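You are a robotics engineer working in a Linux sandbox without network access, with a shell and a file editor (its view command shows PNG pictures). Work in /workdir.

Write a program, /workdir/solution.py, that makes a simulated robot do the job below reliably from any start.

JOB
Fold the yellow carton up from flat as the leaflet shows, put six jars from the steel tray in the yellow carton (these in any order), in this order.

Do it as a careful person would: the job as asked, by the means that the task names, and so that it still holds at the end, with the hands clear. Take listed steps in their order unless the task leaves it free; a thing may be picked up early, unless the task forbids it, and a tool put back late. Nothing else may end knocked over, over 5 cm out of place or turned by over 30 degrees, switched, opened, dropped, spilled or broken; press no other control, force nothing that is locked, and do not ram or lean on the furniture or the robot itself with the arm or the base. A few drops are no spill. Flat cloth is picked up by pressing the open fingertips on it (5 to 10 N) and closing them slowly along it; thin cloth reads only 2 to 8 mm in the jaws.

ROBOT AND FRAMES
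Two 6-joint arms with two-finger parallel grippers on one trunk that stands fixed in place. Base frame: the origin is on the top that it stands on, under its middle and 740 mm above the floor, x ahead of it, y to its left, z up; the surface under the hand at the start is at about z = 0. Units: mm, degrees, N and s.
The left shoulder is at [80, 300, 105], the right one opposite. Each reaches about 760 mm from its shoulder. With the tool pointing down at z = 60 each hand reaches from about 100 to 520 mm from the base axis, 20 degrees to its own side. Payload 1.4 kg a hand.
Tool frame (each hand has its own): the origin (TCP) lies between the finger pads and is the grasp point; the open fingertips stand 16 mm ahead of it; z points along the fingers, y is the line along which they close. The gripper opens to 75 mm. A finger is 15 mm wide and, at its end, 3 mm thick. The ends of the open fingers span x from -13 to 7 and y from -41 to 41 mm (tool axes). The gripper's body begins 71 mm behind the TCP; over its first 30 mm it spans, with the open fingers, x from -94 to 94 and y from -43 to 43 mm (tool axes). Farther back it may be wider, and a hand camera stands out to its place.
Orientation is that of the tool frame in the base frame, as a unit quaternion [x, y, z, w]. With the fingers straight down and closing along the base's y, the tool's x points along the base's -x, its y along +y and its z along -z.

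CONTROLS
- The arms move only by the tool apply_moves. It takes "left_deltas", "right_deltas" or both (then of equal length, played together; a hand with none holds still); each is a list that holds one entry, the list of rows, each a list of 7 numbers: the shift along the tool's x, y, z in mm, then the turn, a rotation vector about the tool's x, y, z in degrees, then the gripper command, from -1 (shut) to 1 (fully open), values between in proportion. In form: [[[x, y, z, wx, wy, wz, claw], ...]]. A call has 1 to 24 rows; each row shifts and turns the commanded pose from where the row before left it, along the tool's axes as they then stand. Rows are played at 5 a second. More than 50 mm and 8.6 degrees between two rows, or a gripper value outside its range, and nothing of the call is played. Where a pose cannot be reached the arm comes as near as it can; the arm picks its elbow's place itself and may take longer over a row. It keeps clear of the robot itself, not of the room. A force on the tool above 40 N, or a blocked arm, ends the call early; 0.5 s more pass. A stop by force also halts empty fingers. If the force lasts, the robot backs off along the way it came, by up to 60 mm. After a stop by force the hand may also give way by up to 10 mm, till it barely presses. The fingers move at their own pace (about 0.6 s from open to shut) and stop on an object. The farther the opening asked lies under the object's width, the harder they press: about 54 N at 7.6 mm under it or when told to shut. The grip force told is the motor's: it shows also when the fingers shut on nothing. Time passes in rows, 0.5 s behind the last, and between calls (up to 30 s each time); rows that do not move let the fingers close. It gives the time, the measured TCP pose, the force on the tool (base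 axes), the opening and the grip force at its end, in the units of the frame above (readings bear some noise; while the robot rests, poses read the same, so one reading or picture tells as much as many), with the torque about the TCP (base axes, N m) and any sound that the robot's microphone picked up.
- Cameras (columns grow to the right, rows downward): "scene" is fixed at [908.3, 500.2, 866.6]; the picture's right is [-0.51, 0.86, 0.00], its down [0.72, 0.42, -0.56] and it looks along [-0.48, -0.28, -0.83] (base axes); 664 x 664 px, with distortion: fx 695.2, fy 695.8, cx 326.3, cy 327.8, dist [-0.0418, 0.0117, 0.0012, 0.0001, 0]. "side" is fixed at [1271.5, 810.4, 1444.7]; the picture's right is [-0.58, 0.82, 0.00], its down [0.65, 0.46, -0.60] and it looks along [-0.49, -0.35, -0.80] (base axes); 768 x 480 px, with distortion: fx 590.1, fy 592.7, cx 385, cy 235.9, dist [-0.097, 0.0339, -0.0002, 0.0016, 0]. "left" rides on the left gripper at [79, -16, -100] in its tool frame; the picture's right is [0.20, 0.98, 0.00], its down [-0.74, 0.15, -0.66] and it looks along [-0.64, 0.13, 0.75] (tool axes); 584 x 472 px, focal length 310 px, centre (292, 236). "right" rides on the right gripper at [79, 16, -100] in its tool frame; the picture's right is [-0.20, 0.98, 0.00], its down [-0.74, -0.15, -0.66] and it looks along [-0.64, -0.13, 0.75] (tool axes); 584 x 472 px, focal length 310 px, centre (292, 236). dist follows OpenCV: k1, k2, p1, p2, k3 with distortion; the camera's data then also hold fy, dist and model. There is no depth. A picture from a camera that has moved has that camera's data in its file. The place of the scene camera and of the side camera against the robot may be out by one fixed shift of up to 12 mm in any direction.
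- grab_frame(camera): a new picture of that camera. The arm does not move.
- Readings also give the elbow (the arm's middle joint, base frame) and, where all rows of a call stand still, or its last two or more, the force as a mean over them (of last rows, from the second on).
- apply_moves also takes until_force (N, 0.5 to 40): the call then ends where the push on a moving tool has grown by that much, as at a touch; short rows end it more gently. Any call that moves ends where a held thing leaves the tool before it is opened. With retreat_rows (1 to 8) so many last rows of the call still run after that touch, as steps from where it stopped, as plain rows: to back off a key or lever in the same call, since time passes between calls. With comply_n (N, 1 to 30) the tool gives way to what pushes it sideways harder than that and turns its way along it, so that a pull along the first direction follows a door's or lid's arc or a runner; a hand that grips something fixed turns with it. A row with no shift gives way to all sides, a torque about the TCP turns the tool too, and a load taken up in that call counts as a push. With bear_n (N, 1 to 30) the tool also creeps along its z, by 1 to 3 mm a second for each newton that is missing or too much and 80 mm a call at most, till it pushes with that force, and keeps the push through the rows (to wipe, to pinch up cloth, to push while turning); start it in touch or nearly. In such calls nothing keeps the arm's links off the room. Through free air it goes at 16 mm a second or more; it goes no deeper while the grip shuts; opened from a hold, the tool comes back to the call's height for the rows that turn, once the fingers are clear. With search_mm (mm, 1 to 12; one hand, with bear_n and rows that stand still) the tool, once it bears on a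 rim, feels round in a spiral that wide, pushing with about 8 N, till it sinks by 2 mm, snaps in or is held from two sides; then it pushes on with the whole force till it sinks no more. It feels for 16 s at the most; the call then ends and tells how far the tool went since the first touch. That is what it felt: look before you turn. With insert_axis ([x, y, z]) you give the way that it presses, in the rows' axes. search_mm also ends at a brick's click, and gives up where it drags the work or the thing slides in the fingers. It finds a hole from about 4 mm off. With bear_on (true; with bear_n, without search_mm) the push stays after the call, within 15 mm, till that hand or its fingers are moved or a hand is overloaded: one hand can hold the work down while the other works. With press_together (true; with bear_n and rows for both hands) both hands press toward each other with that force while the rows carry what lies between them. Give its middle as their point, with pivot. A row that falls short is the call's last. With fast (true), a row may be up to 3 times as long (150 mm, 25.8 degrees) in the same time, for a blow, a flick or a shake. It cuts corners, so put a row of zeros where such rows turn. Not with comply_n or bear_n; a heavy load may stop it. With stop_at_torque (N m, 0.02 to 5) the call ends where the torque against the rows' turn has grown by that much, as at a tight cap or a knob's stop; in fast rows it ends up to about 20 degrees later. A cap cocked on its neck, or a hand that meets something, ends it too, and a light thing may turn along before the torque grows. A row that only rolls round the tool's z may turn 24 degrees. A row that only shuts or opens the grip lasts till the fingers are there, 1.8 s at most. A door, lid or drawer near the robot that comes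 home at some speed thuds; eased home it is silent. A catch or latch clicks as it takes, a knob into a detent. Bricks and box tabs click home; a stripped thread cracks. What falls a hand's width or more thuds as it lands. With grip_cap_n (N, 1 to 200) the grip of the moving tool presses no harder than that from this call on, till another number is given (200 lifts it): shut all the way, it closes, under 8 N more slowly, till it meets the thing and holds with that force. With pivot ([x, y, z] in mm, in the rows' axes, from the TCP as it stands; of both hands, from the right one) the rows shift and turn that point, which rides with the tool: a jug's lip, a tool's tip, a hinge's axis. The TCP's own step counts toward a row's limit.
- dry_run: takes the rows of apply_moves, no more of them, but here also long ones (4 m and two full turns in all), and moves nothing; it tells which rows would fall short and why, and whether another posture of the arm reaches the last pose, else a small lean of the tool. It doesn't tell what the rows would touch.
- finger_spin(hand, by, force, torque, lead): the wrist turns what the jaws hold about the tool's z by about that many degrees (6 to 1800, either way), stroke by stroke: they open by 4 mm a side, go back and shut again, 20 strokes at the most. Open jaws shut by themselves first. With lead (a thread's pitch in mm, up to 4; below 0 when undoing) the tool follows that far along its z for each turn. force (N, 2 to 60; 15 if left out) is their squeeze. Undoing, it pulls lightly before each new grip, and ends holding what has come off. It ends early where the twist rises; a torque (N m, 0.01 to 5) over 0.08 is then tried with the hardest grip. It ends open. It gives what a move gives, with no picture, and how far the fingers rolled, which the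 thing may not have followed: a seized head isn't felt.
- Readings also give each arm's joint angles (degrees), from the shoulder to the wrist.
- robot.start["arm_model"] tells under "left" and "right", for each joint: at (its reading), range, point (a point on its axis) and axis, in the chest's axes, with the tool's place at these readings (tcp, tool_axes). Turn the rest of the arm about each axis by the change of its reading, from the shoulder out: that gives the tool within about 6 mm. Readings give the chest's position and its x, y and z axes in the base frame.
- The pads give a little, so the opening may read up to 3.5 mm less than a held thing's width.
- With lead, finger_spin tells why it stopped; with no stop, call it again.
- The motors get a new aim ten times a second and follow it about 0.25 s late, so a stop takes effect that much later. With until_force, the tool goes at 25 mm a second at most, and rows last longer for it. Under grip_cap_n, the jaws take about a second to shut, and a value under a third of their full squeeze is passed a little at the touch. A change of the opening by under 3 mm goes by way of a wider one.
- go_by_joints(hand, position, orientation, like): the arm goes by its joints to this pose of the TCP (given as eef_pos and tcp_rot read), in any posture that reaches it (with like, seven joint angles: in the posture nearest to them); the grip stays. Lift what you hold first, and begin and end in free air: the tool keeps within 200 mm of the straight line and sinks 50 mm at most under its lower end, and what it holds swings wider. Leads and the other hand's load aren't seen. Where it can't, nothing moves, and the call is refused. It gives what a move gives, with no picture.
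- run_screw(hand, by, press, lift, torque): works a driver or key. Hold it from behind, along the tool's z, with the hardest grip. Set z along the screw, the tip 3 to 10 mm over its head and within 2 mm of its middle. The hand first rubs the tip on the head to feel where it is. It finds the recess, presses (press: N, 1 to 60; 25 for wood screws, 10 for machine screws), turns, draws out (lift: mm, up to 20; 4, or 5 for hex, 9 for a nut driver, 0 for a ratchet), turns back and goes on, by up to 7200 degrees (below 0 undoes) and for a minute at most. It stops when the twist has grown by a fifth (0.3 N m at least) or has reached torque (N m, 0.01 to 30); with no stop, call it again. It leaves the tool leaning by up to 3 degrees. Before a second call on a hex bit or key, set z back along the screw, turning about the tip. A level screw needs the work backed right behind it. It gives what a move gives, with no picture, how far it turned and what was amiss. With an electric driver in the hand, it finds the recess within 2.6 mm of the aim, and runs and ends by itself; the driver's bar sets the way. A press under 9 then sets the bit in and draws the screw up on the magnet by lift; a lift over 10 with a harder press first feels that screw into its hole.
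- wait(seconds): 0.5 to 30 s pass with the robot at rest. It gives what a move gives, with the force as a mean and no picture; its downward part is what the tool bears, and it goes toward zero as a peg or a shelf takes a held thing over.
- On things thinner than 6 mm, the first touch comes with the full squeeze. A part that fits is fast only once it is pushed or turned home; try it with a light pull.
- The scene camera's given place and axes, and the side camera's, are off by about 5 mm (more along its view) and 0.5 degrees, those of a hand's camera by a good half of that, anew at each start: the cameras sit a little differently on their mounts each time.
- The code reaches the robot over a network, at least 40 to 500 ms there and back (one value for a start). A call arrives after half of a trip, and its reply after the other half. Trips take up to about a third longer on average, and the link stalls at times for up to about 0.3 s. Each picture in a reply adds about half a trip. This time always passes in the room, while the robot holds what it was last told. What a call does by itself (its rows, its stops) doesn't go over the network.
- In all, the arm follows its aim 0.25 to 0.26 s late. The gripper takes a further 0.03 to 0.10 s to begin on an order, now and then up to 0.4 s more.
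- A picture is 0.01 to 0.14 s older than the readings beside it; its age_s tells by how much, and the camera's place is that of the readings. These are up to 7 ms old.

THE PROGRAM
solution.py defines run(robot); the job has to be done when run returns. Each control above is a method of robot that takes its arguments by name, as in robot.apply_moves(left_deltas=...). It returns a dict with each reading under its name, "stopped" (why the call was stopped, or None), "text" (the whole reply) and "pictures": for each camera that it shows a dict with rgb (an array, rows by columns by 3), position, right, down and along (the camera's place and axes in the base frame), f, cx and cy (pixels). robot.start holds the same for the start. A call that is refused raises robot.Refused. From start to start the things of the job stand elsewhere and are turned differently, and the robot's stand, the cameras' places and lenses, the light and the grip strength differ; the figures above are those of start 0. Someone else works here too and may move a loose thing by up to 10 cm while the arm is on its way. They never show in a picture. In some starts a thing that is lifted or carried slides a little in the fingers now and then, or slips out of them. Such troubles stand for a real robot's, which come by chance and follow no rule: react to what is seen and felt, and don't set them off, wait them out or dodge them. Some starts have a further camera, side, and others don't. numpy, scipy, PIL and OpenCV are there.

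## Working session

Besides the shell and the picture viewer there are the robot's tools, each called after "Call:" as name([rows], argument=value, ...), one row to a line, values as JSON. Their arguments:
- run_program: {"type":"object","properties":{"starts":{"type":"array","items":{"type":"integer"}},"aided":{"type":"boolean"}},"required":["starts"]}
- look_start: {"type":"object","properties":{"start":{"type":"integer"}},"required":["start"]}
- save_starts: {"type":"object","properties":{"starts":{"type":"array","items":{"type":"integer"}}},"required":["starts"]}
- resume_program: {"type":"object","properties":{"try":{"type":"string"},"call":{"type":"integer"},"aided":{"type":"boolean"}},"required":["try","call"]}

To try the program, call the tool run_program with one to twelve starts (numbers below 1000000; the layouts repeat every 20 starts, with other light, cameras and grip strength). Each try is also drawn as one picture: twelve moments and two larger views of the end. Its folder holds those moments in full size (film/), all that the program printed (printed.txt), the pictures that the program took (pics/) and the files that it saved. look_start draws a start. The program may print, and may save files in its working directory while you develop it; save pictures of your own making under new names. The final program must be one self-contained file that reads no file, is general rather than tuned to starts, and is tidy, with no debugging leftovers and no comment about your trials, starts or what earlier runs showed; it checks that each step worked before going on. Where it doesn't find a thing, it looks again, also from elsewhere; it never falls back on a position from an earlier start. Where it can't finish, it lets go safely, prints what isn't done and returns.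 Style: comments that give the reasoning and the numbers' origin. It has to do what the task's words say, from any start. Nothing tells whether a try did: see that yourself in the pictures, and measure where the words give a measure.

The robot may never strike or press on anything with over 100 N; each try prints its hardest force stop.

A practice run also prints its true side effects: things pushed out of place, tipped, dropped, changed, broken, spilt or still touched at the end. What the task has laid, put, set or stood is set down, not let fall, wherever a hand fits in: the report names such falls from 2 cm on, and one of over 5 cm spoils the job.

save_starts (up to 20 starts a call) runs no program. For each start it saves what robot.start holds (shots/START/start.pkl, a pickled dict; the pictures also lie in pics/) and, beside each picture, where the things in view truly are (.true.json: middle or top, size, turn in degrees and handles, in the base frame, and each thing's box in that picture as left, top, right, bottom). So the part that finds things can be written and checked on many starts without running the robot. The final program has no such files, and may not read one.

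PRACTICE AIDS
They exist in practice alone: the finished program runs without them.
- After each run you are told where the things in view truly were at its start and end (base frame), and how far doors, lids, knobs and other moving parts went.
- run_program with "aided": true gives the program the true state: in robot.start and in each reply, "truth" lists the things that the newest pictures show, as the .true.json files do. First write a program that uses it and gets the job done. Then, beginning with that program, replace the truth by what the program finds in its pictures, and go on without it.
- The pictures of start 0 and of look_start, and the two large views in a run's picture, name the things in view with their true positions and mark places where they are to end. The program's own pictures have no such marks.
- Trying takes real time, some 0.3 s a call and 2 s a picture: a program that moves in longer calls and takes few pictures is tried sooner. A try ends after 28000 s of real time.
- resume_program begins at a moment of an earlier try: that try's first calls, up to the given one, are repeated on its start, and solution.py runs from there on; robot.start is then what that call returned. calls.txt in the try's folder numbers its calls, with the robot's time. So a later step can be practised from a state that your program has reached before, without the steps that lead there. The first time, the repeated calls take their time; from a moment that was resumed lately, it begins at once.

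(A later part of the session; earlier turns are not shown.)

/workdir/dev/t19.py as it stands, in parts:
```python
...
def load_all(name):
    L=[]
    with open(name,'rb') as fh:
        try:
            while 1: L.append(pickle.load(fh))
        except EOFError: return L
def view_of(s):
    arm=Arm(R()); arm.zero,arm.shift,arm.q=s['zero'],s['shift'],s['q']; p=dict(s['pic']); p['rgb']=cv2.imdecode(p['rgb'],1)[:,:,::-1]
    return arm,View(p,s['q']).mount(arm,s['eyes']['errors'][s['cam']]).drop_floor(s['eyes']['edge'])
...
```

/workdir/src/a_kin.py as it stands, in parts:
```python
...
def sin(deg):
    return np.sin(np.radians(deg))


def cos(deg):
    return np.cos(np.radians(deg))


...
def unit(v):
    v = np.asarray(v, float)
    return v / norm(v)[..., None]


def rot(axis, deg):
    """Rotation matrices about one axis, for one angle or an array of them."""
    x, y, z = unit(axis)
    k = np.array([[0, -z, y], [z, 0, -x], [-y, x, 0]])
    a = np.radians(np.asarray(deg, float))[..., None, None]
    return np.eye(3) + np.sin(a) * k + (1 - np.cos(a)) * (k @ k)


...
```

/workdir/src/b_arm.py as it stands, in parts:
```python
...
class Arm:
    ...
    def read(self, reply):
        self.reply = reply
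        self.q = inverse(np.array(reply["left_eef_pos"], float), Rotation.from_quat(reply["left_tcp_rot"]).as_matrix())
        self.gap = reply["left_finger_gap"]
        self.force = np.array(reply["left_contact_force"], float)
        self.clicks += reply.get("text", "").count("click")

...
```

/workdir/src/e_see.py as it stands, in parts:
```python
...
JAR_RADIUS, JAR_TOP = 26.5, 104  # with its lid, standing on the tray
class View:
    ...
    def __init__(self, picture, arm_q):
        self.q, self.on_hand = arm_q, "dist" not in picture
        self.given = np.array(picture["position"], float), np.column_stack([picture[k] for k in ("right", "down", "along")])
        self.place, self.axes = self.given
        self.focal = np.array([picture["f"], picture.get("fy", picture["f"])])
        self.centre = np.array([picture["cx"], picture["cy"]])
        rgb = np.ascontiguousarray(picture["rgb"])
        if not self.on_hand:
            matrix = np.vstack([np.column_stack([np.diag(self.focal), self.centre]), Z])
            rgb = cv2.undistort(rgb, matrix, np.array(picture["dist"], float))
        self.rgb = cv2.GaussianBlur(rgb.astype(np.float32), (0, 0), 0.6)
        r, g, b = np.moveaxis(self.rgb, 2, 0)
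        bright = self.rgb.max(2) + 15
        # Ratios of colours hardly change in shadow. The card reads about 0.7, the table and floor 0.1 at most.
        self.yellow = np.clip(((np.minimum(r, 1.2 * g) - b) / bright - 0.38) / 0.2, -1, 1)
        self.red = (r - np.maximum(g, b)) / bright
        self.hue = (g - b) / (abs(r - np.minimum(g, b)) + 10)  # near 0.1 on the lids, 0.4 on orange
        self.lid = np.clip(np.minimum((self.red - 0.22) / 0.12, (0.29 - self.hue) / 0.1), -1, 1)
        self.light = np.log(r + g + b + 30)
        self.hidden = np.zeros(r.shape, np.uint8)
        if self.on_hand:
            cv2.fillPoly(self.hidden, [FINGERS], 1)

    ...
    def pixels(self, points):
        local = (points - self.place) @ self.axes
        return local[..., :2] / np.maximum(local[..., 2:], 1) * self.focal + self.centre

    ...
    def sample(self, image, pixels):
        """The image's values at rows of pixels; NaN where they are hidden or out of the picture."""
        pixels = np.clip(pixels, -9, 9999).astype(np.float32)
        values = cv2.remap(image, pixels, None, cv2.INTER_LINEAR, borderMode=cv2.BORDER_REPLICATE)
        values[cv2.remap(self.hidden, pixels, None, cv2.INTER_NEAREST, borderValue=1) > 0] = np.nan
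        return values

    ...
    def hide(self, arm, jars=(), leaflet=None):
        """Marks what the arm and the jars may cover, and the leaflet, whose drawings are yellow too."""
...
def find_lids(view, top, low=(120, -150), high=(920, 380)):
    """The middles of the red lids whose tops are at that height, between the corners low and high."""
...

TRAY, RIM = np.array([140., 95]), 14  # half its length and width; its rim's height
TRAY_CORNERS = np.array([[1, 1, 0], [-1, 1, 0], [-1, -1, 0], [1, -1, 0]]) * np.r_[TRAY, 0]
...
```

```bash
cd /workdir && ./F 43 190 215 240
```

```text
190 463s move_jar [541,253,121] e[1,0,0] f[4,0,3] g74.5 [347,221,-97]
191 465s move_jar [552,252,89] e[0,1,1] f[-4,0,0] g49.8 [347,221,-97]
192 469s move_jar [299,304,155] e[-1,1,-5] f[4,-2,4] g49.8 [347,221,-97]
 193 see [333,221,-97] sh1.00 j6 moved[-1,0,0] 0.4s err[2,-1,0] jars [638,254][2,-2] [643,78][1,-2] [557,76][1,-1] [640,166][1,-2] [581,149][1,-2] [234,295][-63,-10]
194 471s set_down [297,304,87] e[1,1,2] f[2,0,4] g49.8 [347,221,-97]
195 474s set_down [280,304,160] e[1,0,-4] f[-4,-1,-4] g65.8 [347,221,-97]
 196 see [333,221,-97] sh1.00 j6 moved[-1,0,0] 0.4s err[2,-1,0] jars [638,254][2,-2] [643,78][1,-2] [557,76][1,-1] [296,305][3,0] [640,166][1,-3] [581,149][1,-2]
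 tray [598,164,92] packed 1
>> move_jar [581,149] @196 cpu75
 plan room 6 tilt 60 slot [291,226,87] top 160 4.3s
197 482s move_jar [524,167,145] e[2,1,2] f[0,0,1] g74.6 [347,221,-97]
199 483s move_jar [550,160,102] e[-1,3,-4] f[-2,1,2] g74.6 [347,221,-97]
200 486s move_jar [583,149,92] e[1,3,0] f[-1,0,0] g50.5 [347,221,-97]
201 488s move_jar [458,183,179] e[167,-43,15] f[0,0,2] g0.0 [347,221,-97] STOP 9 the held thing left the tool
202 490s withdraw [458,183,179] e[0,0,0] f[1,0,1] g30.2 [347,221,-97]
 203 see [333,221,-97] sh1.00 j5 moved[0,0,0] 0.4s err[2,-1,0] e++:-6 jars [637,253][1,-3] [643,78][1,-2] [660,165][1,-3] [557,76][1,-1] [296,305][3,0][([580.0, 224.0, 30.0], 90)]
204 494s go [105,377,145] e[-1,-1,4] f[2,-1,2] g74.7 [347,221,-97]
 205 see [333,221,-97] sh1.00 j5 moved[0,0,0] 0.4s err[2,-1,0] jars [637,253][0,-3] [643,78][1,-2] [660,165][1,-3] [557,76][2,-1] [296,305][3,-1][([580.0, 224.0, 30.0], 90)]
206 498s go [168,279,206] e[-1,-1,-1] f[0,1,0] g74.7 [347,221,-97]
 207 see [333,221,-97] sh1.00 j5 moved[0,0,0] 0.4s err[2,-1,0] jars [637,253][1,-3] [643,78][1,-2] [660,165][1,-3] [557,76][1,-1] [296,305][3,-1][([580.0, 224.0, 30.0], 90)]
 tray [598,164,92] packed 1
 208 see [333,221,-97] sh1.00 j5 moved[0,0,0] 0.5s err[2,-1,0] jars [637,253][1,-3] [643,78][1,-2] [660,165][1,-3] [557,76][1,-1] [296,305][3,-1][([580.0, 224.0, 30.0], 90)]
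209 502s go [103,378,144] e[-4,0,3] f[0,-1,1] g74.7 [347,221,-97]
 210 see [333,221,-97] sh1.00 j5 moved[0,0,0] 0.4s err[2,-1,0] jars [637,253][0,-3] [643,78][1,-2] [660,165][1,-3] [557,76][2,-1] [296,305][3,0][([580.0, 224.0, 30.0], 90)]
211 506s go [167,280,207] e[-2,0,0] f[0,2,0] g74.7 [347,221,-97]
 212 see [333,221,-97] sh1.00 j5 moved[0,0,0] 0.5s err[2,-1,0] jars [637,253][1,-3] [643,78][1,-2] [660,165][1,-3] [557,76][1,-1] [296,305][3,-1][([580.0, 224.0, 30.0], 90)]
 tray [598,164,92] packed 1
>> move_jar [557,76] @212 cpu83
 plan room 10 tilt 30 slot [291,226,87] top 160 0.2s
213 511s move_jar [523,92,164] e[-2,2,-4] f[-5,3,-4] g74.7 [347,221,-97]
215 512s move_jar [540,84,117] e[-2,1,-1] f[10,-3,3] g74.7 [347,221,-97]
```

```bash
cd /workdir && cat runs/034_start43/printed.txt | head -20; grep -l "left the tool" runs/03*/log.txt | wc -l; grep -H "left the tool" runs/0[23]*/log.txt | grep -E "move_jar|set_down" | cut -c1-120; grep -c ">> move_jar" runs/0[23]*/log.txt | grep -v ":0" | wc -l; python3 - <<'E'
exec(open('/workdir/dev/t19.py').read().split('if __name__')[0])
S=load_all('/workdir/runs/034_start43/shots.pkl')
print([(s['n'],s['cam'][0]) for s in S if s['n']>200][:60])
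ims=[]
for n in (205,):
    s=[s for s in S if s['n']==n][0]; arm,v=view_of(s)
    c=v.pixels(np.array([580,200,30.])).astype(int); im=v.rgb.clip(0,255).astype('u1')
    ims.append(cv2.resize(im[c[1]-140:c[1]+100,c[0]-140:c[0]+140],None,fx=2,fy=2,interpolation=cv2.INTER_CUBIC)[:472]); print(v.place)
s=[s for s in S if s['n']>225 and s['cam']=='left'][1]; arm,v=view_of(s); ims.append(v.rgb.clip(0,255).astype('u1')); print(s['n'])
cv2.imwrite('/workdir/v/a.png',np.hstack(ims)[:,:,::-1])
E
```

```text
29
runs/034_start43/log.txt:201 488s move_jar [458,183,179] e[167,-43,15] f[0,0,2] g0.0 | [347,221,-97] w+86 e++90 e-+90 o+
48
[(203, 's'), (205, 's'), (207, 's'), (208, 's'), (210, 's'), (212, 's'), (214, 'l'), (218, 's'), (221, 's'), (223, 's'), (225, 's'), (226, 's'), (228, 's'), (230, 's'), (232, 'l'), (236, 's'), (239, 's'), (241, 'l'), (242, 's'), (244, 's'), (249, 's'), (251, 's'), (253, 'l'), (254, 's'), (256, 's'), (261, 's'), (263, 's'), (265, 'l'), (266, 's'), (268, 's'), (273, 's'), (275, 's'), (277, 'l'), (278, 's'), (280, 's'), (285, 's'), (287, 's'), (289, 'l'), (290, 's'), (292, 's'), (297, 's'), (299, 's'), (301, 'l'), (302, 's'), (304, 's'), (309, 's'), (311, 's'), (313, 'l'), (314, 's'), (316, 's'), (321, 's'), (323, 's'), (325, 'l'), (326, 's'), (328, 's'), (333, 's'), (335, 's'), (337, 'l'), (338, 's'), (340, 's')]
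[1016.  414.  902.]
241
```

View /workdir/v/a.png

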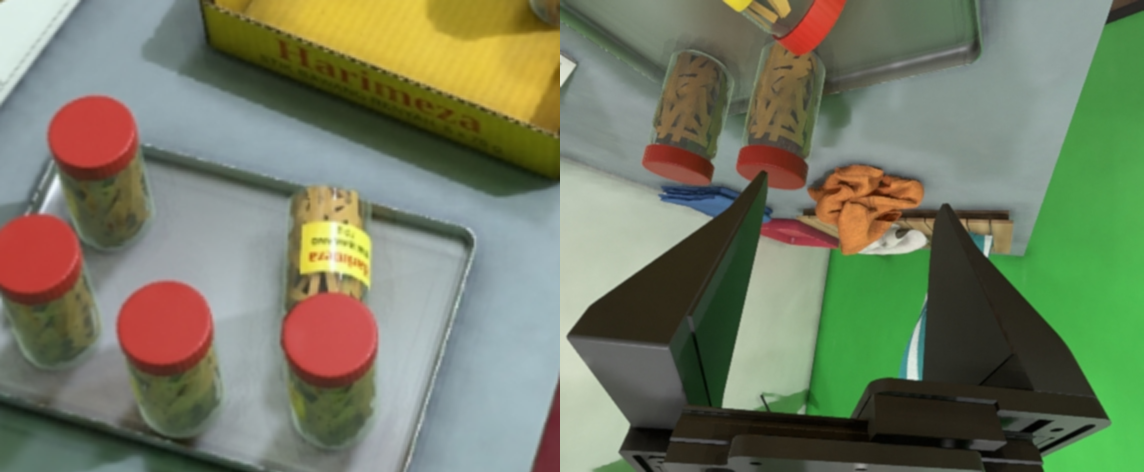

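```bash
cd /workdir && cat src/d_plan.py; sed -n 1,150p src/g_fold.py
```

```text
# ---------------------------------------------------------------- room on the table

class Block:
    """An upright thing to keep clear of: a rectangle at a place (x, y, yaw), grown all round by a rounding.
    With lean it slopes back, toward its own -y."""

    def __init__(self, place, half=(0, 0), rounding=0, height=999, lean=0):
        self.place, self.half, self.rounding, self.height, self.lean = place, half, rounding, height, lean

    def distance(self, points):
        x, y, z = points[..., 0] - self.place[0], points[..., 1] - self.place[1], points[..., 2]
        c, s = cos(self.place[2]), sin(self.place[2])
        u, v = abs(c * x + s * y) - self.half[0], abs(c * y - s * x + self.lean * z) - self.half[1]
        flat = np.hypot(np.maximum(u, 0), np.maximum(v, 0)) + np.minimum(np.maximum(u, v), 0) - self.rounding
        return np.where(z > self.height, np.hypot(np.maximum(flat, 0), z - self.height), flat)


POLE = Block((0, 0, 0), rounding=65)  # the trunk's foot
TURRET = Block(BASE, rounding=52, height=150)  # the arm's own foot and shoulder; only flat card passes under them
# The robot keeps its hand off the beam that carries the arms. How far, by dry runs: fingers, camera, gripper's body.
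BEAM = Block((BASE[0], 0, 0), (0, 400), height=105)
KEEP_OFF = (((0, 0, 0), 80), ((79, -16, -100), 85), ((-44, 0, -90), 112))
# Balls that fill the hand (tool x, y, z and radius): rails, motor, wrist, the camera and its bracket.
BALLS = np.array([(-75, -20, -62, 25), (-75, 20, -62, 25), (-25, -18, -78, 27), (-25, 18, -78, 27), (-44, 0, -115, 42),
                  (-44, 0, -166, 48), (80, -16, -107, 19), (40, -10, -112, 16)], float)
FLANKS = np.array([(-4, 0, 0, 8), (-15, 0, -15, 16), (-36, 0, -40, 20)], float)  # the shut fingers, which widen to one side
PLACES = np.stack(np.meshgrid(np.arange(190, 481, 10.), np.arange(130, 331, 10.), np.arange(-180, 180, 7.5),
                              indexing="ij"), -1)


class Table:
    """The y of the table's left edge, and the things that stand on it."""

    def __init__(self, edge, blocks):
        self.edge, self.blocks = edge, blocks

    def plus(self, blocks):
        return Table(self.edge, self.blocks + blocks)

    def clearance(self, points):
        return np.min([block.distance(points) for block in self.blocks], 0)

    def hand_room(self, p, R, balls=BALLS, top=0):
        """How near (mm) the hand comes to anything, or to the table's top, for one pose or arrays of poses."""
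        points = p[..., None, :] + balls[:, :3] @ np.swapaxes(R, -1, -2)
        return (np.minimum(self.clearance(points), points[..., 2] - top) - balls[:, 3]).min(-1)

    def room(self, rim, places):
        """How near (mm) the card's rim comes to anything, for the carton at each of these places."""
        room = np.empty(len(places))
        for i in range(0, len(places), 3000):
            points = placed(rim, places[i:i + 3000])
            turret = TURRET.distance(points)
            turret = np.where(rim[:, 2] > 6, turret, np.maximum(turret, 8))  # flat card may pass, but rather not
            room[i:i + 3000] = np.minimum(self.clearance(points), turret).min(1)
        return np.minimum(room, self.edge - 40 - places[:, 1])  # its weight must stay well over the table


def placed(points, places):
    """Points of a thing's own frame in the base frame, for each of several places."""
    return np.asarray(points, float) @ rot(Z, -places[:, 2]) + (places * [1, 1, 0])[:, None]


def apart(a, b, lever):
    """How far two places differ (mm), a turn counted at that lever."""
    return norm((a - b)[..., :2]) + np.radians(abs(wrap(a[..., 2] - b[..., 2]))) * lever


def ease(arm, p, R):
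    """The joints for these poses, and their margin; less where the hand crowds the robot's own body."""
    q = arm.joints(p, R)
    crowded = np.minimum(norm(p[..., :2] - BASE[:2]) - 140, norm((p - R @ WRIST_TO_TCP - BASE)[..., :2]) - 90)
    for part, clear in KEEP_OFF:
        crowded = np.minimum(crowded, BEAM.distance(p + R @ part) - clear)
    return q, np.minimum(margin(q), crowded / 5)


def reach(arm, table, ways, places):
    """The least margin (degrees, or 3 mm of room for each) over waypoints of the carton's frame, for several places."""
    room, alive, roll = np.full(len(places), 99.), np.arange(len(places)), np.nan
    turns = rot(Z, places[:, 2])
    for way in ways:
        p, R = turns[alive] @ way.p + places[alive] * [1, 1, 0], turns[alive] @ way.R
        q, spare = ease(arm, p, R)
        spare[abs(q[:, 5] - roll) > 120] = -99  # the roll cannot wrap round
        ok = spare > 0
        if way.p[2] > 25:  # lower than that, the hand works beyond the table's edge
            spare[ok] = np.minimum(spare[ok], table.hand_room(p[ok], R[ok], BALLS[[0, 1, 5, 6]]) / 3 + 1)
        room[alive] = np.minimum(room[alive], spare)
        alive, roll = alive[ok], q[ok, 5]
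    return room


def best_style(arm, table, job, styles, places):
    """job(*style) gives waypoints; the style that suits each place best, and the margin it leaves.
    A style's last entry is its pitch, of which less is better."""
    rooms = np.array([reach(arm, table, job(*style), places) for style in styles])
    best = (np.minimum(rooms, 8) - 0.06 * np.abs(np.array(styles)[:, -1:])).argmax(0)
    return best, rooms[best, np.arange(len(places))]


def plan_carry(arm, table, carton, grips, goal_cost):
    """The cheapest way to slide the carton to a good place, as legs of (grip, places); none if there is no way.
    goal_cost(places) is infinite where the next step cannot be done."""
    places = PLACES.reshape(-1, 3)
    room = table.room(carton.rim(), places)
    near = apart(places, carton.place, 85)
    keep = np.flatnonzero((room > -12) | ((near < near.min() + 50) & (room > -30)))
    places, room, near, n = places[keep], room[keep], near[keep], len(keep)
    index = np.full(PLACES.shape[:3], -1, np.int32)
    index.flat[keep] = np.arange(n)
    toll = 1 + np.maximum(0, 30 - room) ** 2 / 100 + 50 * (room < 0)  # it brushes past a thing only as a last resort
    padded = np.pad(np.pad(index, ((1, 1), (1, 1), (0, 0)), constant_values=-1), ((0, 0), (0, 0), (1, 1)), "wrap")
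    cells = np.array(np.unravel_index(keep, index.shape)) + 1
    source, links = n * (len(grips) + 1), []
    for k, grip in enumerate(grips, 1):  # layer 0: let go; layer k: held by grip k
        spare = reach(arm, table, [grip, grip.but(back=25)], np.vstack([places, carton.place]))
        ok = spare[:-1] > 3
        here = np.flatnonzero(ok).astype(np.int32)
        for step in itertools.product((-1, 0, 1), repeat=3):
            there = padded[tuple(cells[:, here] + np.array(step)[:, None])]
            good = (there >= 0) & ok[there] & any(step)
            length = norm(np.array(step) * [10, 10, 15])
            links.append((k * n + here[good], k * n + there[good], length * toll[there[good]]))
        links += [(here, k * n + here, np.full(len(here), 400.)), (k * n + here, here, np.ones(len(here)))]
        first = here[(near[here] < near.min() + 15) & (spare[-1] > 0.5)]
        links.append((np.full_like(first, source), k * n + first, 3 * near[first] + 1))
    a, b, cost = map(np.concatenate, zip(*links))
    graph = sparse.csr_matrix((cost, (a, b)), shape=(source + 1, source + 1))
    total, before = csgraph.dijkstra(graph, indices=source, return_predecessors=True)
    goals = np.flatnonzero(np.isfinite(total[:n]) & (room > 0))
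    total = total[goals] + goal_cost(places[goals]) + 30 * toll[goals]
    if not np.isfinite(total).any():
        return []
    node, path = goals[total.argmin()], []
    while node != source:
        path.insert(0, node)
        node = before[node]
    return [(grips[k - 1], places[[node % n for node in nodes]])
            for k, nodes in itertools.groupby(path, lambda node: node // n) if k]


SHOVE_STEP = 8


def shoved(place, spot, heading, gyration):
    """The places that a flat thing goes through while a finger that sticks to it pushes straight on.
    gyration: the mean distance of its friction from its middle."""
    track = [np.array(place, float)]
    for _ in range(26):
        lever = rot(Z, track[-1][2]) @ spot
        turn = (lever[0] * heading[1] - lever[1] * heading[0]) * SHOVE_STEP / (gyration ** 2 + lever @ lever)
        track.append(track[-1] + [*(heading[:2] * SHOVE_STEP + turn * lever[1::-1] * [1, -1]), np.degrees(turn)])
    return np.array(track)


def plan_shove(place, spots, gyration, blocked, price):
    """The best straight push on one of the spots (point and way to press, in the thing's frame):
    the places that it takes the thing through, the fingertip's points, and the way to press.
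    blocked(places, fingertips, way to press) and price(places) rate each step of a push."""
    options = []
    for spot, inward in spots:
        start, inward = placed([spot], place[None])[0, 0], rot(Z, place[2]) @ inward
        for slant in (-30, -15, 0, 15, 30):
            heading = rot(Z, slant) @ inward
            track = shoved(place, np.array(spot, float), heading, gyration)
            tips = start + np.arange(len(track))[:, None] * SHOVE_STEP * heading
            steps = np.arange(2, np.append(blocked(track, tips, inward), True).argmax())
            if len(steps):
                costs = price(track[steps]) + 0.5 * steps * SHOVE_STEP + 2 * abs(slant)
                k = steps[costs.argmin()]
                options.append((costs.min(), track[:k + 1], tips[:k + 1], inward))
    if not options:
        raise Trouble("there is no room to push")
    return min(options, key=lambda option: option[0])[1:]


# ---------------------------------------------------------------- moves on the card
# All in the carton's frame. A style is (place along the crease, sign, pitch), as in Hinge.grip.
# A crease gives like a spring up to its greatest bend so far and keeps about 0.6 of what goes beyond 17 degrees.

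SLOPE = 38  # the fingers' slope when they take a flat flap; the wrist allows little less
WALL_DEPTH, WALL_BEND = 24, 146  # bent further, the hand meets the floor
EAR_BEND = 160
END_LENGTH = OUTER + TOP + INNER
END_DEPTH, END_BEND = 68, 97  # the pinch spans the two upper creases, so that only the lowest gives; more wedges the walls apart
INNER_DEPTH, ROLL = 23, 152  # rolled further, the gripper's body meets the long walls
INNER_GRIP = INNER - INNER_DEPTH
WALL_STYLES = list(itertools.product((-90, -45, 0, 45, 90), SIDES, range(-30, 31, 10)))
LIFT_STYLES = list(itertools.product((0,), SIDES, (0,)))  # pitched, the gripper's body meets the edge of so deep a pinch
END_STYLES = list(itertools.product((0,), SIDES, range(-30, 31, 10)))
EAR_STYLES = list(itertools.product(SIDES, (-15, 0, 15)))


def run_up(tips, inward, length=12):
    """A pushing fingertip's points, begun that far short of the edge, where it is set down."""
    return np.vstack([tips[0] - length * inward, tips[1:]])


def flap_lie(carton, crease):
    """How far a flap's free edge is from its crease, the slope of that line, and the flap's slope at the edge."""
    if crease[0] == "wall":
        return WALL, max(0, carton.folds[crease]), max(0, carton.folds[crease])
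    slopes = np.maximum(0, np.cumsum([carton.folds[crease] for crease in end_creases(crease[1])]))
    out, up = [OUTER, TOP, INNER] @ cos(slopes), [OUTER, TOP, INNER] @ sin(slopes)
    return np.hypot(out, up), angle(up, out), slopes[-1]


def catch_slope(lie):
    return max(SLOPE, lie[1] + 8, lie[2])


def catch_ways(hinge, length, depth, lie, place, sign, pitch):
    """Takes a flap that overhangs the table: in from outside with one finger beneath it, then up and shut
    together, so that its edge stays where it first lay on that finger. A long flap leaves the open jaws
    little play, so they come in on a slant that keeps the upper finger off it till the last."""
    (chord, start, _), slope = lie, catch_slope(lie)
    out, up = hinge.flap(slope)
    held = hinge.grip(slope, length - depth, place, sign, pitch)

    def lifted(deg, spare=0):
        edge = hinge.point + place * hinge.along + np.interp(deg, (start, slope), (chord, length)) * hinge.flap(deg)[0]
        gap = min(75, CARD + depth * sin(slope - deg) / cos(slope - deg) + spare)
        return at_tip(edge - depth * out - up * CARD / 2, held.R, gap, -sign)

    beyond, above = hinge.flap(start)
    under = lifted(start, 26).but(-9 * above)
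    outside = under.but(beyond * (depth * cos(slope - start) + 12) + above * 0.3 * (depth - WALL_DEPTH))
    rising = [lifted(deg) for deg in np.linspace(start, slope - 8, 4)]
    return [outside, under, rising[0]] + rising + [held] * 2


def bend_ways(flap, start, end, radius, place, sign, pitch, step=8):
    """Swings a pinched panel. flap(deg) gives its crease and that crease's fold when the panel slopes by deg."""
    return [hinge.grip(fold, radius, place, sign, pitch).but(2 * Z) for hinge, fold in map(flap, span(start, end, step))]


def plain(hinge):
    return lambda deg: (hinge, deg)


def ear_job(hinge, start, end, step):
    """Swings an ear, pinched from above 55 mm from its crease and about 20 mm deep."""
    def job(sign, pitch):
        ways = []
        for deg in np.r_[start, span(start, end, step)]:
            out, up = hinge.flap(deg)
            R = tool(out * sin(pitch) - hinge.along * cos(pitch), sign * up)
            ways.append(at_tip(hinge.point + 55 * out + 26 * hinge.along, R, 0))
        return ways
    return job


def end_hinge(hinge, outer, top):
    """The inner wall's crease, for these folds of the two creases below it."""
    return hinge.next(outer, OUTER).next(top, TOP)


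def end_flap(carton, side):
    """How an end bends when its inner wall is turned. The loose carton takes up no sideways force,
    so all three creases carry the same moment, and each gives like a spring up to its former
    greatest bend. Beyond that it is the top crease that is to yield."""
    hinge = carton.hinge(("outer", side))
    rest = np.array([carton.folds[crease] for crease in end_creases(side)])
    worked = np.clip(np.maximum(rest, 0) / 0.6 + 13, rest + 1, np.maximum(92, rest + 1))
    folds = np.array([2 * rest - worked, worked, worked + [0, 100, 0]])

    def flap(deg):
        outer, top = (np.interp(deg, folds.sum(1), folds[:, k]) for k in (0, 1))
        return end_hinge(hinge, outer, top), deg - outer - top
    return flap


def rolled_way(carton, side, sign, pitch):
    """The pinch on the inner wall at the end of the roll, with the outer wall upright."""
    return end_hinge(carton.hinge(("outer", side)), 91, ROLL - 104).grip(13, INNER_GRIP, 0, sign, pitch)


def roll_ways(carton, side, sign, pitch):
    """The waypoints that take an end's inner wall, and those that roll it over the carton."""
    hinge, flap = carton.hinge(("outer", side)), end_flap(carton, side)
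    rest = min(ROLL, sum(carton.folds[crease] for crease in end_creases(side)))
    start = max(68, rest)  # the wrist may not reach a flatter pose, so the closing fingers lift the flap to this
    out, up = hinge.flap(start)

    def lifted(deg, spare=0):
        inner, fold = flap(deg)
        gap = CARD + INNER_DEPTH * sin(start - deg) / cos(start - deg)
        tip = inner.point + INNER * inner.flap(fold)[0] - INNER_DEPTH * out + up * (gap - CARD) / 2
        return at_tip(tip, hinge.grip(start, 0, 0, sign, pitch).R, gap, 0).but(gap=gap + spare)

    taken = [lifted(rest, 30)] * 2 + [lifted(rest, 10)] + [lifted(deg) for deg in np.linspace(rest, start, 3)]
    ways = [inner.grip(fold, INNER_GRIP, 0, sign, pitch) for inner, fold in map(flap, span(start, ROLL, 4.5))]
    last = rolled_way(carton, side, sign, pitch)
    ways += [last.but(p - last.p) for p in np.linspace(ways[-1].p, last.p, int(norm(ways[-1].p - last.p) / 4) + 1)[1:]]
    # The two upper creases are about equally strong, but the tabs only reach their slots if the upper bend lies in
    # the top one. A push downward loads that one the more. It may begin once the pinch is inside the outer wall's
    # foot; a pull inward, against the table's friction, keeps that wall upright under it.
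    rolled = []
    for way in ways:
        inside = (hinge.point - way.p - TIP * way.R[:, 2]) @ hinge.out
        down, inward, drag = (np.interp(inside, at, (0, most)) for at, most in (((-4, 14), 9), ((-21, 5), 3), ((-4, 30), 6)))
        rolled.append(way.but(-drag * hinge.out, force=-down * Z - inward * hinge.out))
    return taken + [lifted(start, -CARD)] * 2, rolled


def press_way(hinge, sign, pitch, roll, lean, gap, finger, down, inward, slide):
    """One fingertip (1: the one toward the carton's middle) bears on the inner wall, which is turned
    by roll against the upright outer wall. The fingers slope by lean."""
    top = np.clip(roll - 12, 0, 92)
    inner = end_hinge(hinge, 90, top)
    out, up = inner.flap(roll - top)
    R = hinge.grip(lean, 0, 0, sign, pitch).R
    tip = inner.point + (INNER_GRIP + slide) * out - up * CARD / 2
    return at_tip(tip, R, gap, finger * sign, -down * Z - inward * hinge.out)


# The hand cannot follow the inner wall down into the carton, so it goes on by pressing. The upper finger
# presses the wall level, while the other opens wide enough to pass its edge. The fingers meet on it and the inner one takes over; the other opens out past the
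# outer wall. The inner finger then sweeps the wall down and in, till the fingers stand astride both walls;
# it slides near to the wall's edge, or the tabs would jam on the floor.
# Rows: steps to it, share of the pitch, then the arguments of press_way from roll on.
PRESS = np.array([
    (0, 1, 62, ROLL, 3, -1, 7, 1, 0), (4, 1, 66, 146, 22, -1, 7, 1, 0), (8, 0.6, 78, 118, 46, -1, 7, 1, 0),
    (4, 0.3, 92, 106, 46, -1, 6.5, 0.5, 0), (7, 0.3, 94, 78, 46, -1, 6, 0.5, 0), (5, 0.3, 92, 78, 0, -1, 5.5, 0.5, 0),
    (5, 0.3, 90, 116, 0, 1, 4.5, 0.5, 3), (7, 0.3, 90, 116, 60, 1, 4.5, 0.5, 3), (3, 0.3, 104, 94, 60, 1, 5, 0.5, 3),
    (4, 0.3, 128, 92, 42, 1, 6, 0, 2), (3, 0.3, 145, 94, 35, 1, 7, 0, 9), (3, 0.3, 152, 96, 32, 1, 5, 0, 17),
```

```bash
cd /workdir && python3 - <<'E'
exec(open('/workdir/dev/t19.py').read().split('if __name__')[0])
ims=[]
for run,n,cam in (('034_start43',230,'scene'),('034_start49',222,'scene'),('034_start87',225,'scene'),('034_start43',241,'left')):
    S=load_all(f'/workdir/runs/{run}/shots.pkl')
    s=[s for s in S if s['n']>=n and s['cam']==cam][0]; arm,v=view_of(s)
    r,g,b=np.moveaxis(v.rgb,2,0); Yv=(np.minimum(r,1.2*g)-b)/(v.rgb.max(2)+15)
    im=v.rgb.clip(0,255).astype('u1'); ym=cv2.applyColorMap(np.clip(Yv*255,0,255).astype('u1'),cv2.COLORMAP_TURBO)[:,:,::-1]
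    c=v.pixels(np.array([450,200,30.])).astype(int) if cam=='scene' else np.array([230,170])
    sl=np.s_[max(0,c[1]-170):max(0,c[1]-170)+340,max(0,c[0]-170):max(0,c[0]-170)+340]
    ims.append(np.vstack([im[sl],ym[sl]]))
bar=cv2.applyColorMap(np.tile(np.linspace(0,255,680).astype('u1')[:,None],(1,20)),cv2.COLORMAP_TURBO)[:,:,::-1].copy(); bar[::68]=0
cv2.imwrite('/workdir/v/a.png',np.hstack(ims+[bar])[:,:,::-1])
E
```

```text
(no output)
```

View /workdir/v/a.png

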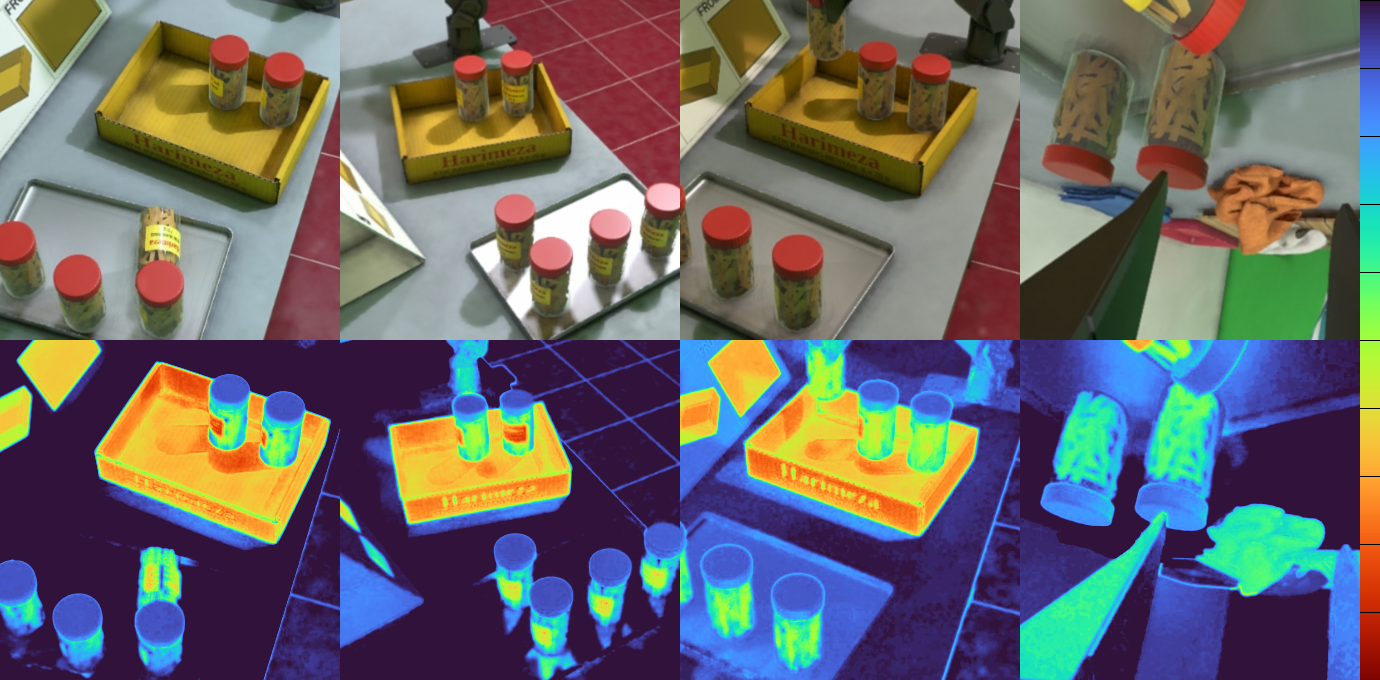

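```bash
cd /workdir && cp -r src src_old3 && python3 - <<'E'
import re
p='src/e_see.py'; s=open(p).read()
s=s.replace('''        # Ratios of colours hardly change in shadow. The card reads about 0.7, the table and floor 0.1 at most.
        self.yellow = np.clip(((np.minimum(r, 1.2 * g) - b) / bright - 0.38) / 0.2, -1, 1)
''','''        # Ratios of colours hardly change in shadow. The card reads about 0.7, what is in the jars 0.25 to 0.55,
        # the table and floor 0.1 at most.
        self.tint = (np.minimum(r, 1.2 * g) - b) / bright
        self.yellow = np.clip((self.tint - 0.38) / 0.2, -1, 1)
''')
s=s.replace('''        self.lid = np.clip(np.minimum((self.red - 0.22) / 0.12, (0.29 - self.hue) / 0.1), -1, 1)
''','''        least = np.interp(r, (225, 250), (0.22, 0.07))  # the lamp's glare turns a lid pale pink
        self.lid = np.clip(np.minimum((self.red - least) / 0.12, (0.29 - self.hue) / 0.1), -1, 1)
''')
s=s.replace('''TRAY, RIM = np.array([140., 95]), 14''','''# Patches of a jar's surface, round its middle, with z toward the lid. A row gives a ring of them: its radius,
# z and width, and how far it faces up. The first four rings are the lid; the rest is what shows through the glass.
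RINGS = np.array([(7, 50, 13, 90), (20, 50, 13, 90), (JAR_RADIUS, 46.5, 7, 0), (JAR_RADIUS, 39.5, 7, 0),
                  *((22, z, 13, 0) for z in range(24, -42, -13)), (12, -47, 22, -90)]).repeat(12, 0)
SPOKES = rot(Z, 30 * np.arange(len(RINGS))) @ X
PATCHES, ON_LID = RINGS[:, :1] * SPOKES + RINGS[:, 1:2] * Z, RINGS[:, 1] > 35
PATCH_AREAS = np.pi / 6 * RINGS[:, :1] * RINGS[:, 2:3] * (cos(RINGS[:, 3:]) * SPOKES + sin(RINGS[:, 3:]) * Z)


def jar_pose(lie):
    """A jar's middle and axes, for its lie or rows of them: x, y, and the heading and the rise of its lid end."""
    x, y, heading, rise = lie.T
    return np.stack([x, y, 3 + JAR_RADIUS * cos(rise) + 50 * abs(sin(rise))], -1), rot(Z, heading) @ rot(Y, 90 - rise)


def likeness(view, lies):
    """For each lie, how much of the lid and of the body (square mm) the picture confirms, less what it denies."""
    middles, R = jar_pose(lies)
    points, areas = middles[:, None] + PATCHES @ R.swapaxes(1, 2), PATCH_AREAS @ R.swapaxes(1, 2)
    pixels = view.pixels(points)
    tint, lid = view.sample(view.tint, pixels), view.sample(view.lid, pixels)
    votes = np.where(ON_LID, lid, np.minimum(np.clip((tint - 0.19) / 0.08, -1, 1), 0.7 - 0.3 * lid))
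    votes *= np.clip((0.63 - tint) / 0.08, 0, 1)  # card may hide a jar, and its label is as yellow
    votes = np.nan_to_num(votes) * np.maximum(0, (areas * unit(view.place - points)).sum(-1))
    return votes @ ON_LID, votes @ ~ON_LID


def find_fallen(views, spots):
    """The lie of the jar that these pictures show best round any of the spots, by a search that narrows in; or None."""
    def rating(lies):
        lid, body = np.sum([likeness(view, lies) for view in views], 0)
        return 1.5 * lid + body - 25 * abs(lies[:, 3])  # it only leans where something props it up

    lies = np.c_[spots, np.zeros(len(spots)), np.zeros(len(spots))]
    lies = lies[np.argsort(-sum(likeness(view, lies + [0, 0, turn, 0])[1] for view in views for turn in (0, 90)))[:120]]
    lies = (lies[:, None] + [(0, 0, heading, 0) for heading in range(0, 360, 20)]).reshape(-1, 4)
    chance = np.random.default_rng(0)
    for spread in (12, 10, 7, 5, 3, 2, 1.5):
        best = lies[np.argsort(-rating(lies))[:25]]
        lies = np.vstack([best, best.repeat(24, 0) + chance.normal(0, spread, (600, 4)) * [1, 1, 1.3, 1.6]])
        lies[:, 3] = np.clip(lies[:, 3], -60, 60)
    lid, body = np.sum([likeness(view, best[:1]) for view in views], 0)
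    return best[0] if lid > 400 and body > 1500 else None  # a whole jar shows some 1000 and 3000 in one picture


TRAY, RIM = np.array([140., 95]), 14''')
open(p,'w').write(s)
E
cat > dev/t22.py <<'E'
exec(open('/workdir/dev/t19.py').read().split('if __name__')[0])
import time
S=load_all('/workdir/runs/034_start43/shots.pkl')
def V(n):
    s=[s for s in S if s['n']==n][0]; arm,v=view_of(s); print(n,[(t['centre'],t['tilt'],t['yaw']) for t in s['truth'] if t['name']=='jar' and t['tilt']>5],find_lids(v,JAR_TOP).tolist() if n<0 else '')
    J=np.array([t['centre'][:2] for t in s['truth'] if t['name']=='jar' and t['tilt']<5]); 
    return v.hide(arm,J,s['eyes']['leaflet'])
spots=np.mgrid[150:720:16,40:380:16].reshape(2,-1).T
for ns in ((205,),(230,),(230,232),(239,),(239,241),(251,253)):
    vs=[V(n) for n in ns]; t=time.time(); l=find_fallen(vs,spots); print('  ->',l,round(time.time()-t,1),[np.ravel(likeness(v,l[None])) for v in vs] if l is not None else '')
E
python3 dev/t22.py
```

```text
205 [([580.0, 224.0, 30.0], 90, -72.0)] 
  -> None 0.4 
230 [([580.0, 224.0, 30.0], 90, -72.0)] 
  -> None 0.4 
230 [([580.0, 224.0, 30.0], 90, -72.0)] 
232 [([580.0, 224.0, 30.0], 90, -72.0)] 
  -> None 1.0 
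239 [([573.0, 213.0, 30.0], 90, -71.0)] 
  -> [556. 212.  19.  -0.] 0.5 [array([1252., 2660.])]
239 [([573.0, 213.0, 30.0], 90, -71.0)] 
241 [([573.0, 213.0, 30.0], 90, -71.0)] 
  -> [558. 213.  19.  -6.] 0.9 [array([1068., 2697.]), array([300., 125.])]
251 [([573.0, 213.0, 30.0], 90, -71.0)] 
253 [([573.0, 213.0, 30.0], 90, -71.0)] 
  -> [557. 212.  20.  -4.] 0.8 [array([1124., 2705.]), array([302.,  32.])]
```

```bash
cd /workdir && sed -n 150,400p src/g_fold.py
```

```text
    (4, 0.3, 128, 92, 42, 1, 6, 0, 2), (3, 0.3, 145, 94, 35, 1, 7, 0, 9), (3, 0.3, 152, 96, 32, 1, 5, 0, 17),
    (4, 0.3, 180, 88, 8, 1, 0, 0, 17)])


def press_ways(carton, side, sign, pitch):
    rows = np.vstack([np.linspace(a[1:], b[1:], int(b[0]) + 1)[1:] for a, b in zip(PRESS, PRESS[1:])])
    ways = [press_way(carton.hinge(("outer", side)), sign, pitch * share, *key) for share, *key in rows]
    for way, gap in zip(ways[1:], rows[:, 3]):
        way.gap = gap  # the fingers answer a row sooner than the arm
    return ways


def seat_way(carton, side, sign, pitch):
    """Fingers astride an end's two walls, their tips some 15 mm over the floor."""
    return press_way(carton.hinge(("outer", side)), sign, pitch * PRESS[-1, 1], 180, 90, 8, 1, 0, 0, 15).but(gap=0)


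# ---------------------------------------------------------------- handling the carton

def strain(joints):
    """A cost for working near the joints' limits."""
    return np.where(joints < 1, np.inf, np.maximum(0, 9 - joints) ** 2 * 8)


class Work:
    """What the steps share. A rating gives, for places of the carton, a cost and the best style for a step."""

    def __init__(self, arm, eyes):
        self.arm, self.eyes = arm, eyes

    @property
    def carton(self):
        return self.eyes.carton

    def table(self):
        """For planning the carton's way, the tray and the jars on it count as one block."""
        table, tray = self.eyes.table(False), Block(self.eyes.tray, TRAY, 0, JAR_TOP)
        return Table(table.edge, [tray] + [b for b in table.blocks if tray.distance(np.r_[b.place[:2], 0]) > -20])

    def play(self, ways, **options):
        return self.arm.play(self.carton.ways(ways), **options)

    def holds(self):
        return 0.9 < self.arm.gap < 12  # pinched card reads about 2 mm, empty jaws 0

    def until(self, done, step, tries, failure):
        """Repeats a step till it is seen to have worked."""
        for _ in range(tries):
            if done():
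                return
            try:
                step()
            except Trouble as trouble:
                failure = f"{failure.split(' (')[0]} ({trouble})"
                self.arm.withdraw()
                self.eyes.look(self.carton)
        if not done():
            raise Trouble(failure)

    def approach(self, way, back=45):
        """Over the walls to a spot behind the waypoint, a last look, then straight in."""
        arm = self.arm
        way, = self.carton.ways([way])
        behind = way.but(back=back)
        above = arm.eased(behind.but(max(0, 62 - lowest(behind)) * Z))
        behind = arm.eased(behind)
        arm.play(arm.route(above, max(75, self.carton.rim()[:, 2].max() + 20)))
        self.eyes.confirm()
        return arm.glide(above, behind) * bool(above.p[2] > behind.p[2] + 5) + arm.glide(behind, way, 18) * bool(back)

    def let_go(self, gap=30, back=45):
        arm = self.arm
        here = arm.aim.but(gap=gap)
        arm.play([here, here] + arm.glide(here, arm.eased(here.but(back=back))), insist=True)

    def shove(self, landing, start, end, pose, down, drag, check):
        """Sets the shut fingertips down at landing and pushes from start to end. pose(tip) gives the waypoint."""
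        arm, heading, inward = self.arm, unit(end - start), unit(start - landing)
        before = pose(landing)
        above = arm.eased(before.but((JAR_TOP + 10) * Z))
        arm.play(arm.route(above, 130))
        check()
        press = drag * heading - down * Z
        tips = np.linspace(start, end, int(norm(end - start) / 10) + 2) - 3 * inward
        ways = [pose(tip).but(force=press) for tip in tips]
        softly = (arm.glide(above, before.but(24 * Z)) + [before.but(z * Z) for z in (15, 9, 4, 0)] +
                  [before.but(force=-force * Z) for force in range(1, 6)])  # till the joints' friction is overcome
        pushed = arm.play(softly + arm.line(before, ways[0], 6) + ways[1:])
        short = np.clip((ways[-1].p - arm.now.p) @ heading, 0, 25)  # friction holds the soft arm back
        if pushed and short > 4:
            arm.play(arm.line(ways[-1], pose(tips[-1] + short * heading).but(force=press), 6))
        here = arm.now.but(-3 * heading, gap=0)
        free = here.but(10 * Z - 2 * heading)
        arm.play([here, free] + arm.glide(free, arm.eased(free.but(JAR_TOP * Z))))

    def push(self, rate):
        """One straight push on the flat blank's edge, toward a place that rates well."""
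        arm, carton, table = self.arm, self.carton, self.table()
        costs = np.minimum(rate(PLACES.reshape(-1, 3))[0], 1500).reshape(PLACES.shape[:3])
        if costs.min() == 1500:
            raise Trouble("there is no room to bring a wall to the table's edge")
        # A push is only good to some millimetres and degrees, so a place counts together with its neighbours.
        costs = ndimage.gaussian_filter(costs, 0.7) + 8 * ndimage.distance_transform_edt(costs == 1500, (10, 10, 22))
        edge, rim = HALF_V + WALL, carton.rim()
        spots = [([u, -v * edge, 0], v * Y) for v in SIDES for u in (-110, -70, -35, 0, 35, 70, 110)]
        spots += [([u * 180, -v * (edge - 6), 0], v * Y) for u in SIDES for v in SIDES]
        spots += [([u * (HALF_U + END_LENGTH), v, 0], -u * X) for u in SIDES for v in (-75, 0, 75)]

        def stances(tips, inward):
            """Of the ways in which the hand can stand, the one that goes farthest; and its room at each tip."""
            options = []
            for lean, roll in itertools.product((0.3, 0.55), (90, -90, 0, 180)):
                R = tool(-Z - lean * inward, rot(Z, roll) @ inward)
                p, axes = tips - TIP * R[:, 2], np.tile(R, (len(tips), 1, 1))
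                options.append((R, np.minimum(3 * ease(arm, p, axes)[1], table.hand_room(p, axes))))
                if options[-1][1].min() > 12:
                    break
            return max(options, key=lambda option: (np.append(option[1] < 6, True).argmax(), option[1].min()))

        def blocked(track, tips, inward):
            room = table.room(rim, track)
            tips = run_up(tips, inward)
            return ((room < min(4, room[0] - 3)) | (stances(tips, inward)[1] < 6) | (table.clearance(tips) < 6) |
                    (tips[:, 1] > table.edge - 15) | (track[:, 1] > max(table.edge - 50, track[0, 1])))

        def cost(places):
            cells = (np.concatenate([places[..., :2], wrap(places[..., 2:])], -1) - PLACES[0, 0, 0]) / (10, 10, 7.5)
            return ndimage.map_coordinates(costs, np.moveaxis(cells, -1, 0), order=1, cval=4000)

        moves = np.array([[shoved(np.zeros(3), np.array(spot, float), rot(Z, slant) @ inward, 135)[2::2]
                           for slant in (-30, 0, 30)] for spot, inward in spots])

        def to_come(track):
            """The cost of each place, or of the best that a second push makes of it, from where the hand has plenty of room."""
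            tips = placed([spot for spot, _ in spots], track)
            free = (table.clearance(tips) > 50) & (tips[..., 0] > 220) & (tips[..., 1] < table.edge - 30)
            ends = placed(moves.reshape(-1, 3), track) + (track * Z)[:, None]
            later = np.where(free, cost(ends).reshape(*free.shape, -1).min(2), np.inf).min(1)
            return np.minimum(cost(track), later + 200)

        track, tips, inward = plan_shove(carton.place, spots, 135, blocked, to_come)
        if rate(carton.place[None])[0][0] < to_come(track[-1:])[0]:
            return  # no push would leave it better placed
        path = run_up(tips, inward)
        R = stances(path, inward)[0]
        # The tip bears lightly on the table, so that it cannot ride up on the card.
        self.shove(path[0], tips[0], tips[-1], lambda tip: at_tip(tip, R, 0), 2, 2.5, self.eyes.confirm)
        self.eyes.look(carton.moved(track[-1]))

    def carry(self, rate):
        """Slides the carton, held by a standing wall, along the first leg of the way to a place that rates well."""
        arm, carton = self.arm, self.carton
        for spots in ((0,), (-85, 85)):  # at a wall's middle if it can be
            grips = [carton.hinge(("wall", side)).grip(carton.folds["wall", side], WALL - 26, spot, sign, 0)
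                     for side in SIDES if carton.folds["wall", side] > 50 for sign in SIDES for spot in spots]
            legs = plan_carry(arm, self.table(), carton, grips, lambda places: rate(places)[0])
            if legs:
                break
        else:
            raise Trouble("there is no room to turn the carton")
        grip, places = legs[0]
        places = np.vstack([carton.place, places[1:-1], places[-1]])
        places[:, 2] = np.degrees(np.unwrap(np.radians(places[:, 2])))
        places[1:-1] = (places[:-2] + places[1:-1] + places[2:]) / 3
        arm.play(self.approach(grip.but(gap=44), 35) + carton.ways([grip] * 3))
        if self.holds():
            ways = [carton.moved(place).ways([grip.but(3 * Z)])[0] for place in places]
            arm.play(ways)
            here = arm.now
            carton = carton.moved(places[np.argmin([norm(w.p - here.p) + norm(rotvec(w.R.T @ here.R)) for w in ways])])
        self.let_go()
        self.eyes.look(carton)

    def bring(self, rate):
        """Moves the carton till it lies where the next step can be done; gives that step's style."""
        for attempt in range(7):
            cost, style = rate(self.carton.place[None])
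            if cost[0] < 350 + 150 * attempt:
                return style[0]
            standing = any(self.carton.folds["wall", side] > 50 for side in SIDES)
            (self.carry if standing else self.push)(rate)
        raise Trouble("the carton could not be brought into place")


class Folder(Work):
    """The leaflet's steps."""

    def __init__(self, arm, eyes):
        super().__init__(arm, eyes)
        self.clicked = set()

    def fold(self):
        def each(things, done, step, failure):
            left = list(things)
            while left:
                thing = left.pop(self.handiest(left))
                self.until(lambda: done(thing), lambda: step(thing), 7, failure)

        def over(deg):
            return lambda crease: self.carton.folds[crease] > deg

        walls, ears, ends = ([crease for crease in CREASES if crease[0] == name] for name in ("wall", "ear", "outer"))
        each(walls, over(68), self.raise_wall, "a long wall is not up")
        each(ears, over(62), self.fold_ear, "an ear is not folded in")
        each(ends, over(38), self.lift_end, "an outer end wall is not up")
        each([("inner", side) for side in SIDES], self.locked, self.lock_end, "an end is not locked")

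    def handiest(self, creases):
        """Which of these creases to work next: one that is in reach, else the one that faces the table's edge."""
        def effort(crease):
            cost = self.rating(crease)(self.carton.place[None])[0][0]
            return min(cost, 600) - 100 * (rot(Z, self.carton.place[2]) @ self.carton.hinge(
                ("outer", crease[1]) if crease[0] == "inner" else crease).out)[1]
        return np.argmin([effort(crease) for crease in creases])

    def rating(self, crease):
        return {"wall": self.wall_rating, "ear": self.ear_rating, "outer": self.lift_rating,
                "inner": self.lock_rating}[crease[0]](crease)

    def edge_rating(self, crease, length, depth, bend, styles, overhang, slack, swept):
        """For taking a flap where it overhangs the table's edge; a finger cannot get under it on the table."""
        arm, table, hinge = self.arm, self.table(), self.carton.hinge(crease)
        lie = flap_lie(self.carton, crease)

        def job(*style):
            return (catch_ways(hinge, length, depth, lie, *style)[:2] +
                    bend_ways(plain(hinge), lie[1], bend, length - depth, *style, 37))

        def rate(places):
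            cost, chosen = np.full(len(places), np.inf), np.zeros(len(places), int)
            facing = (rot(Z, places[:, 2]) @ hinge.out)[:, 1]
            for place in sorted({style[0] for style in styles}):
                tip = placed([hinge.point + place * hinge.along + length * hinge.out], places)[:, 0]
                over = tip[:, 1] - table.edge - 12 * np.sqrt(1 - np.minimum(facing ** 2, 1)) - overhang * facing
                near = np.flatnonzero((facing > 0.5) & (over > -6) & (over < slack))
                room = table.room(swept, places[near])
                near, room = near[room > -12], room[room > -12]  # at worst, an ear is bent aside a little
                some = np.flatnonzero(np.array(styles)[:, 0] == place)
                best, joints = best_style(arm, table, job, [styles[i] for i in some], places[near])
                price = (strain(joints) + np.maximum(0, 20 - room) ** 2 + abs(np.array(styles)[some[best]]) @ [0.5, 0, 4] +
                         np.maximum(0, 270 - places[near, 0]) ** 2 / 3 +  # nearer, the ears swing against the arm's foot
                         (over[near] - 8) ** 2 * np.where(over[near] < 8, 1, (20 / slack) ** 2))
                better = price < cost[near]
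                cost[near[better]], chosen[near[better]] = price[better], some[best[better]]
            return cost, chosen
        return rate

    def bend(self, crease, styles, length, depth, bend, hold, rest):
        """Takes a flap at the table's edge, bends it past where it is to stay, and leads it back.
        Gives the fold that it should be left with."""
        style = styles[self.bring(self.rating(crease))]
```

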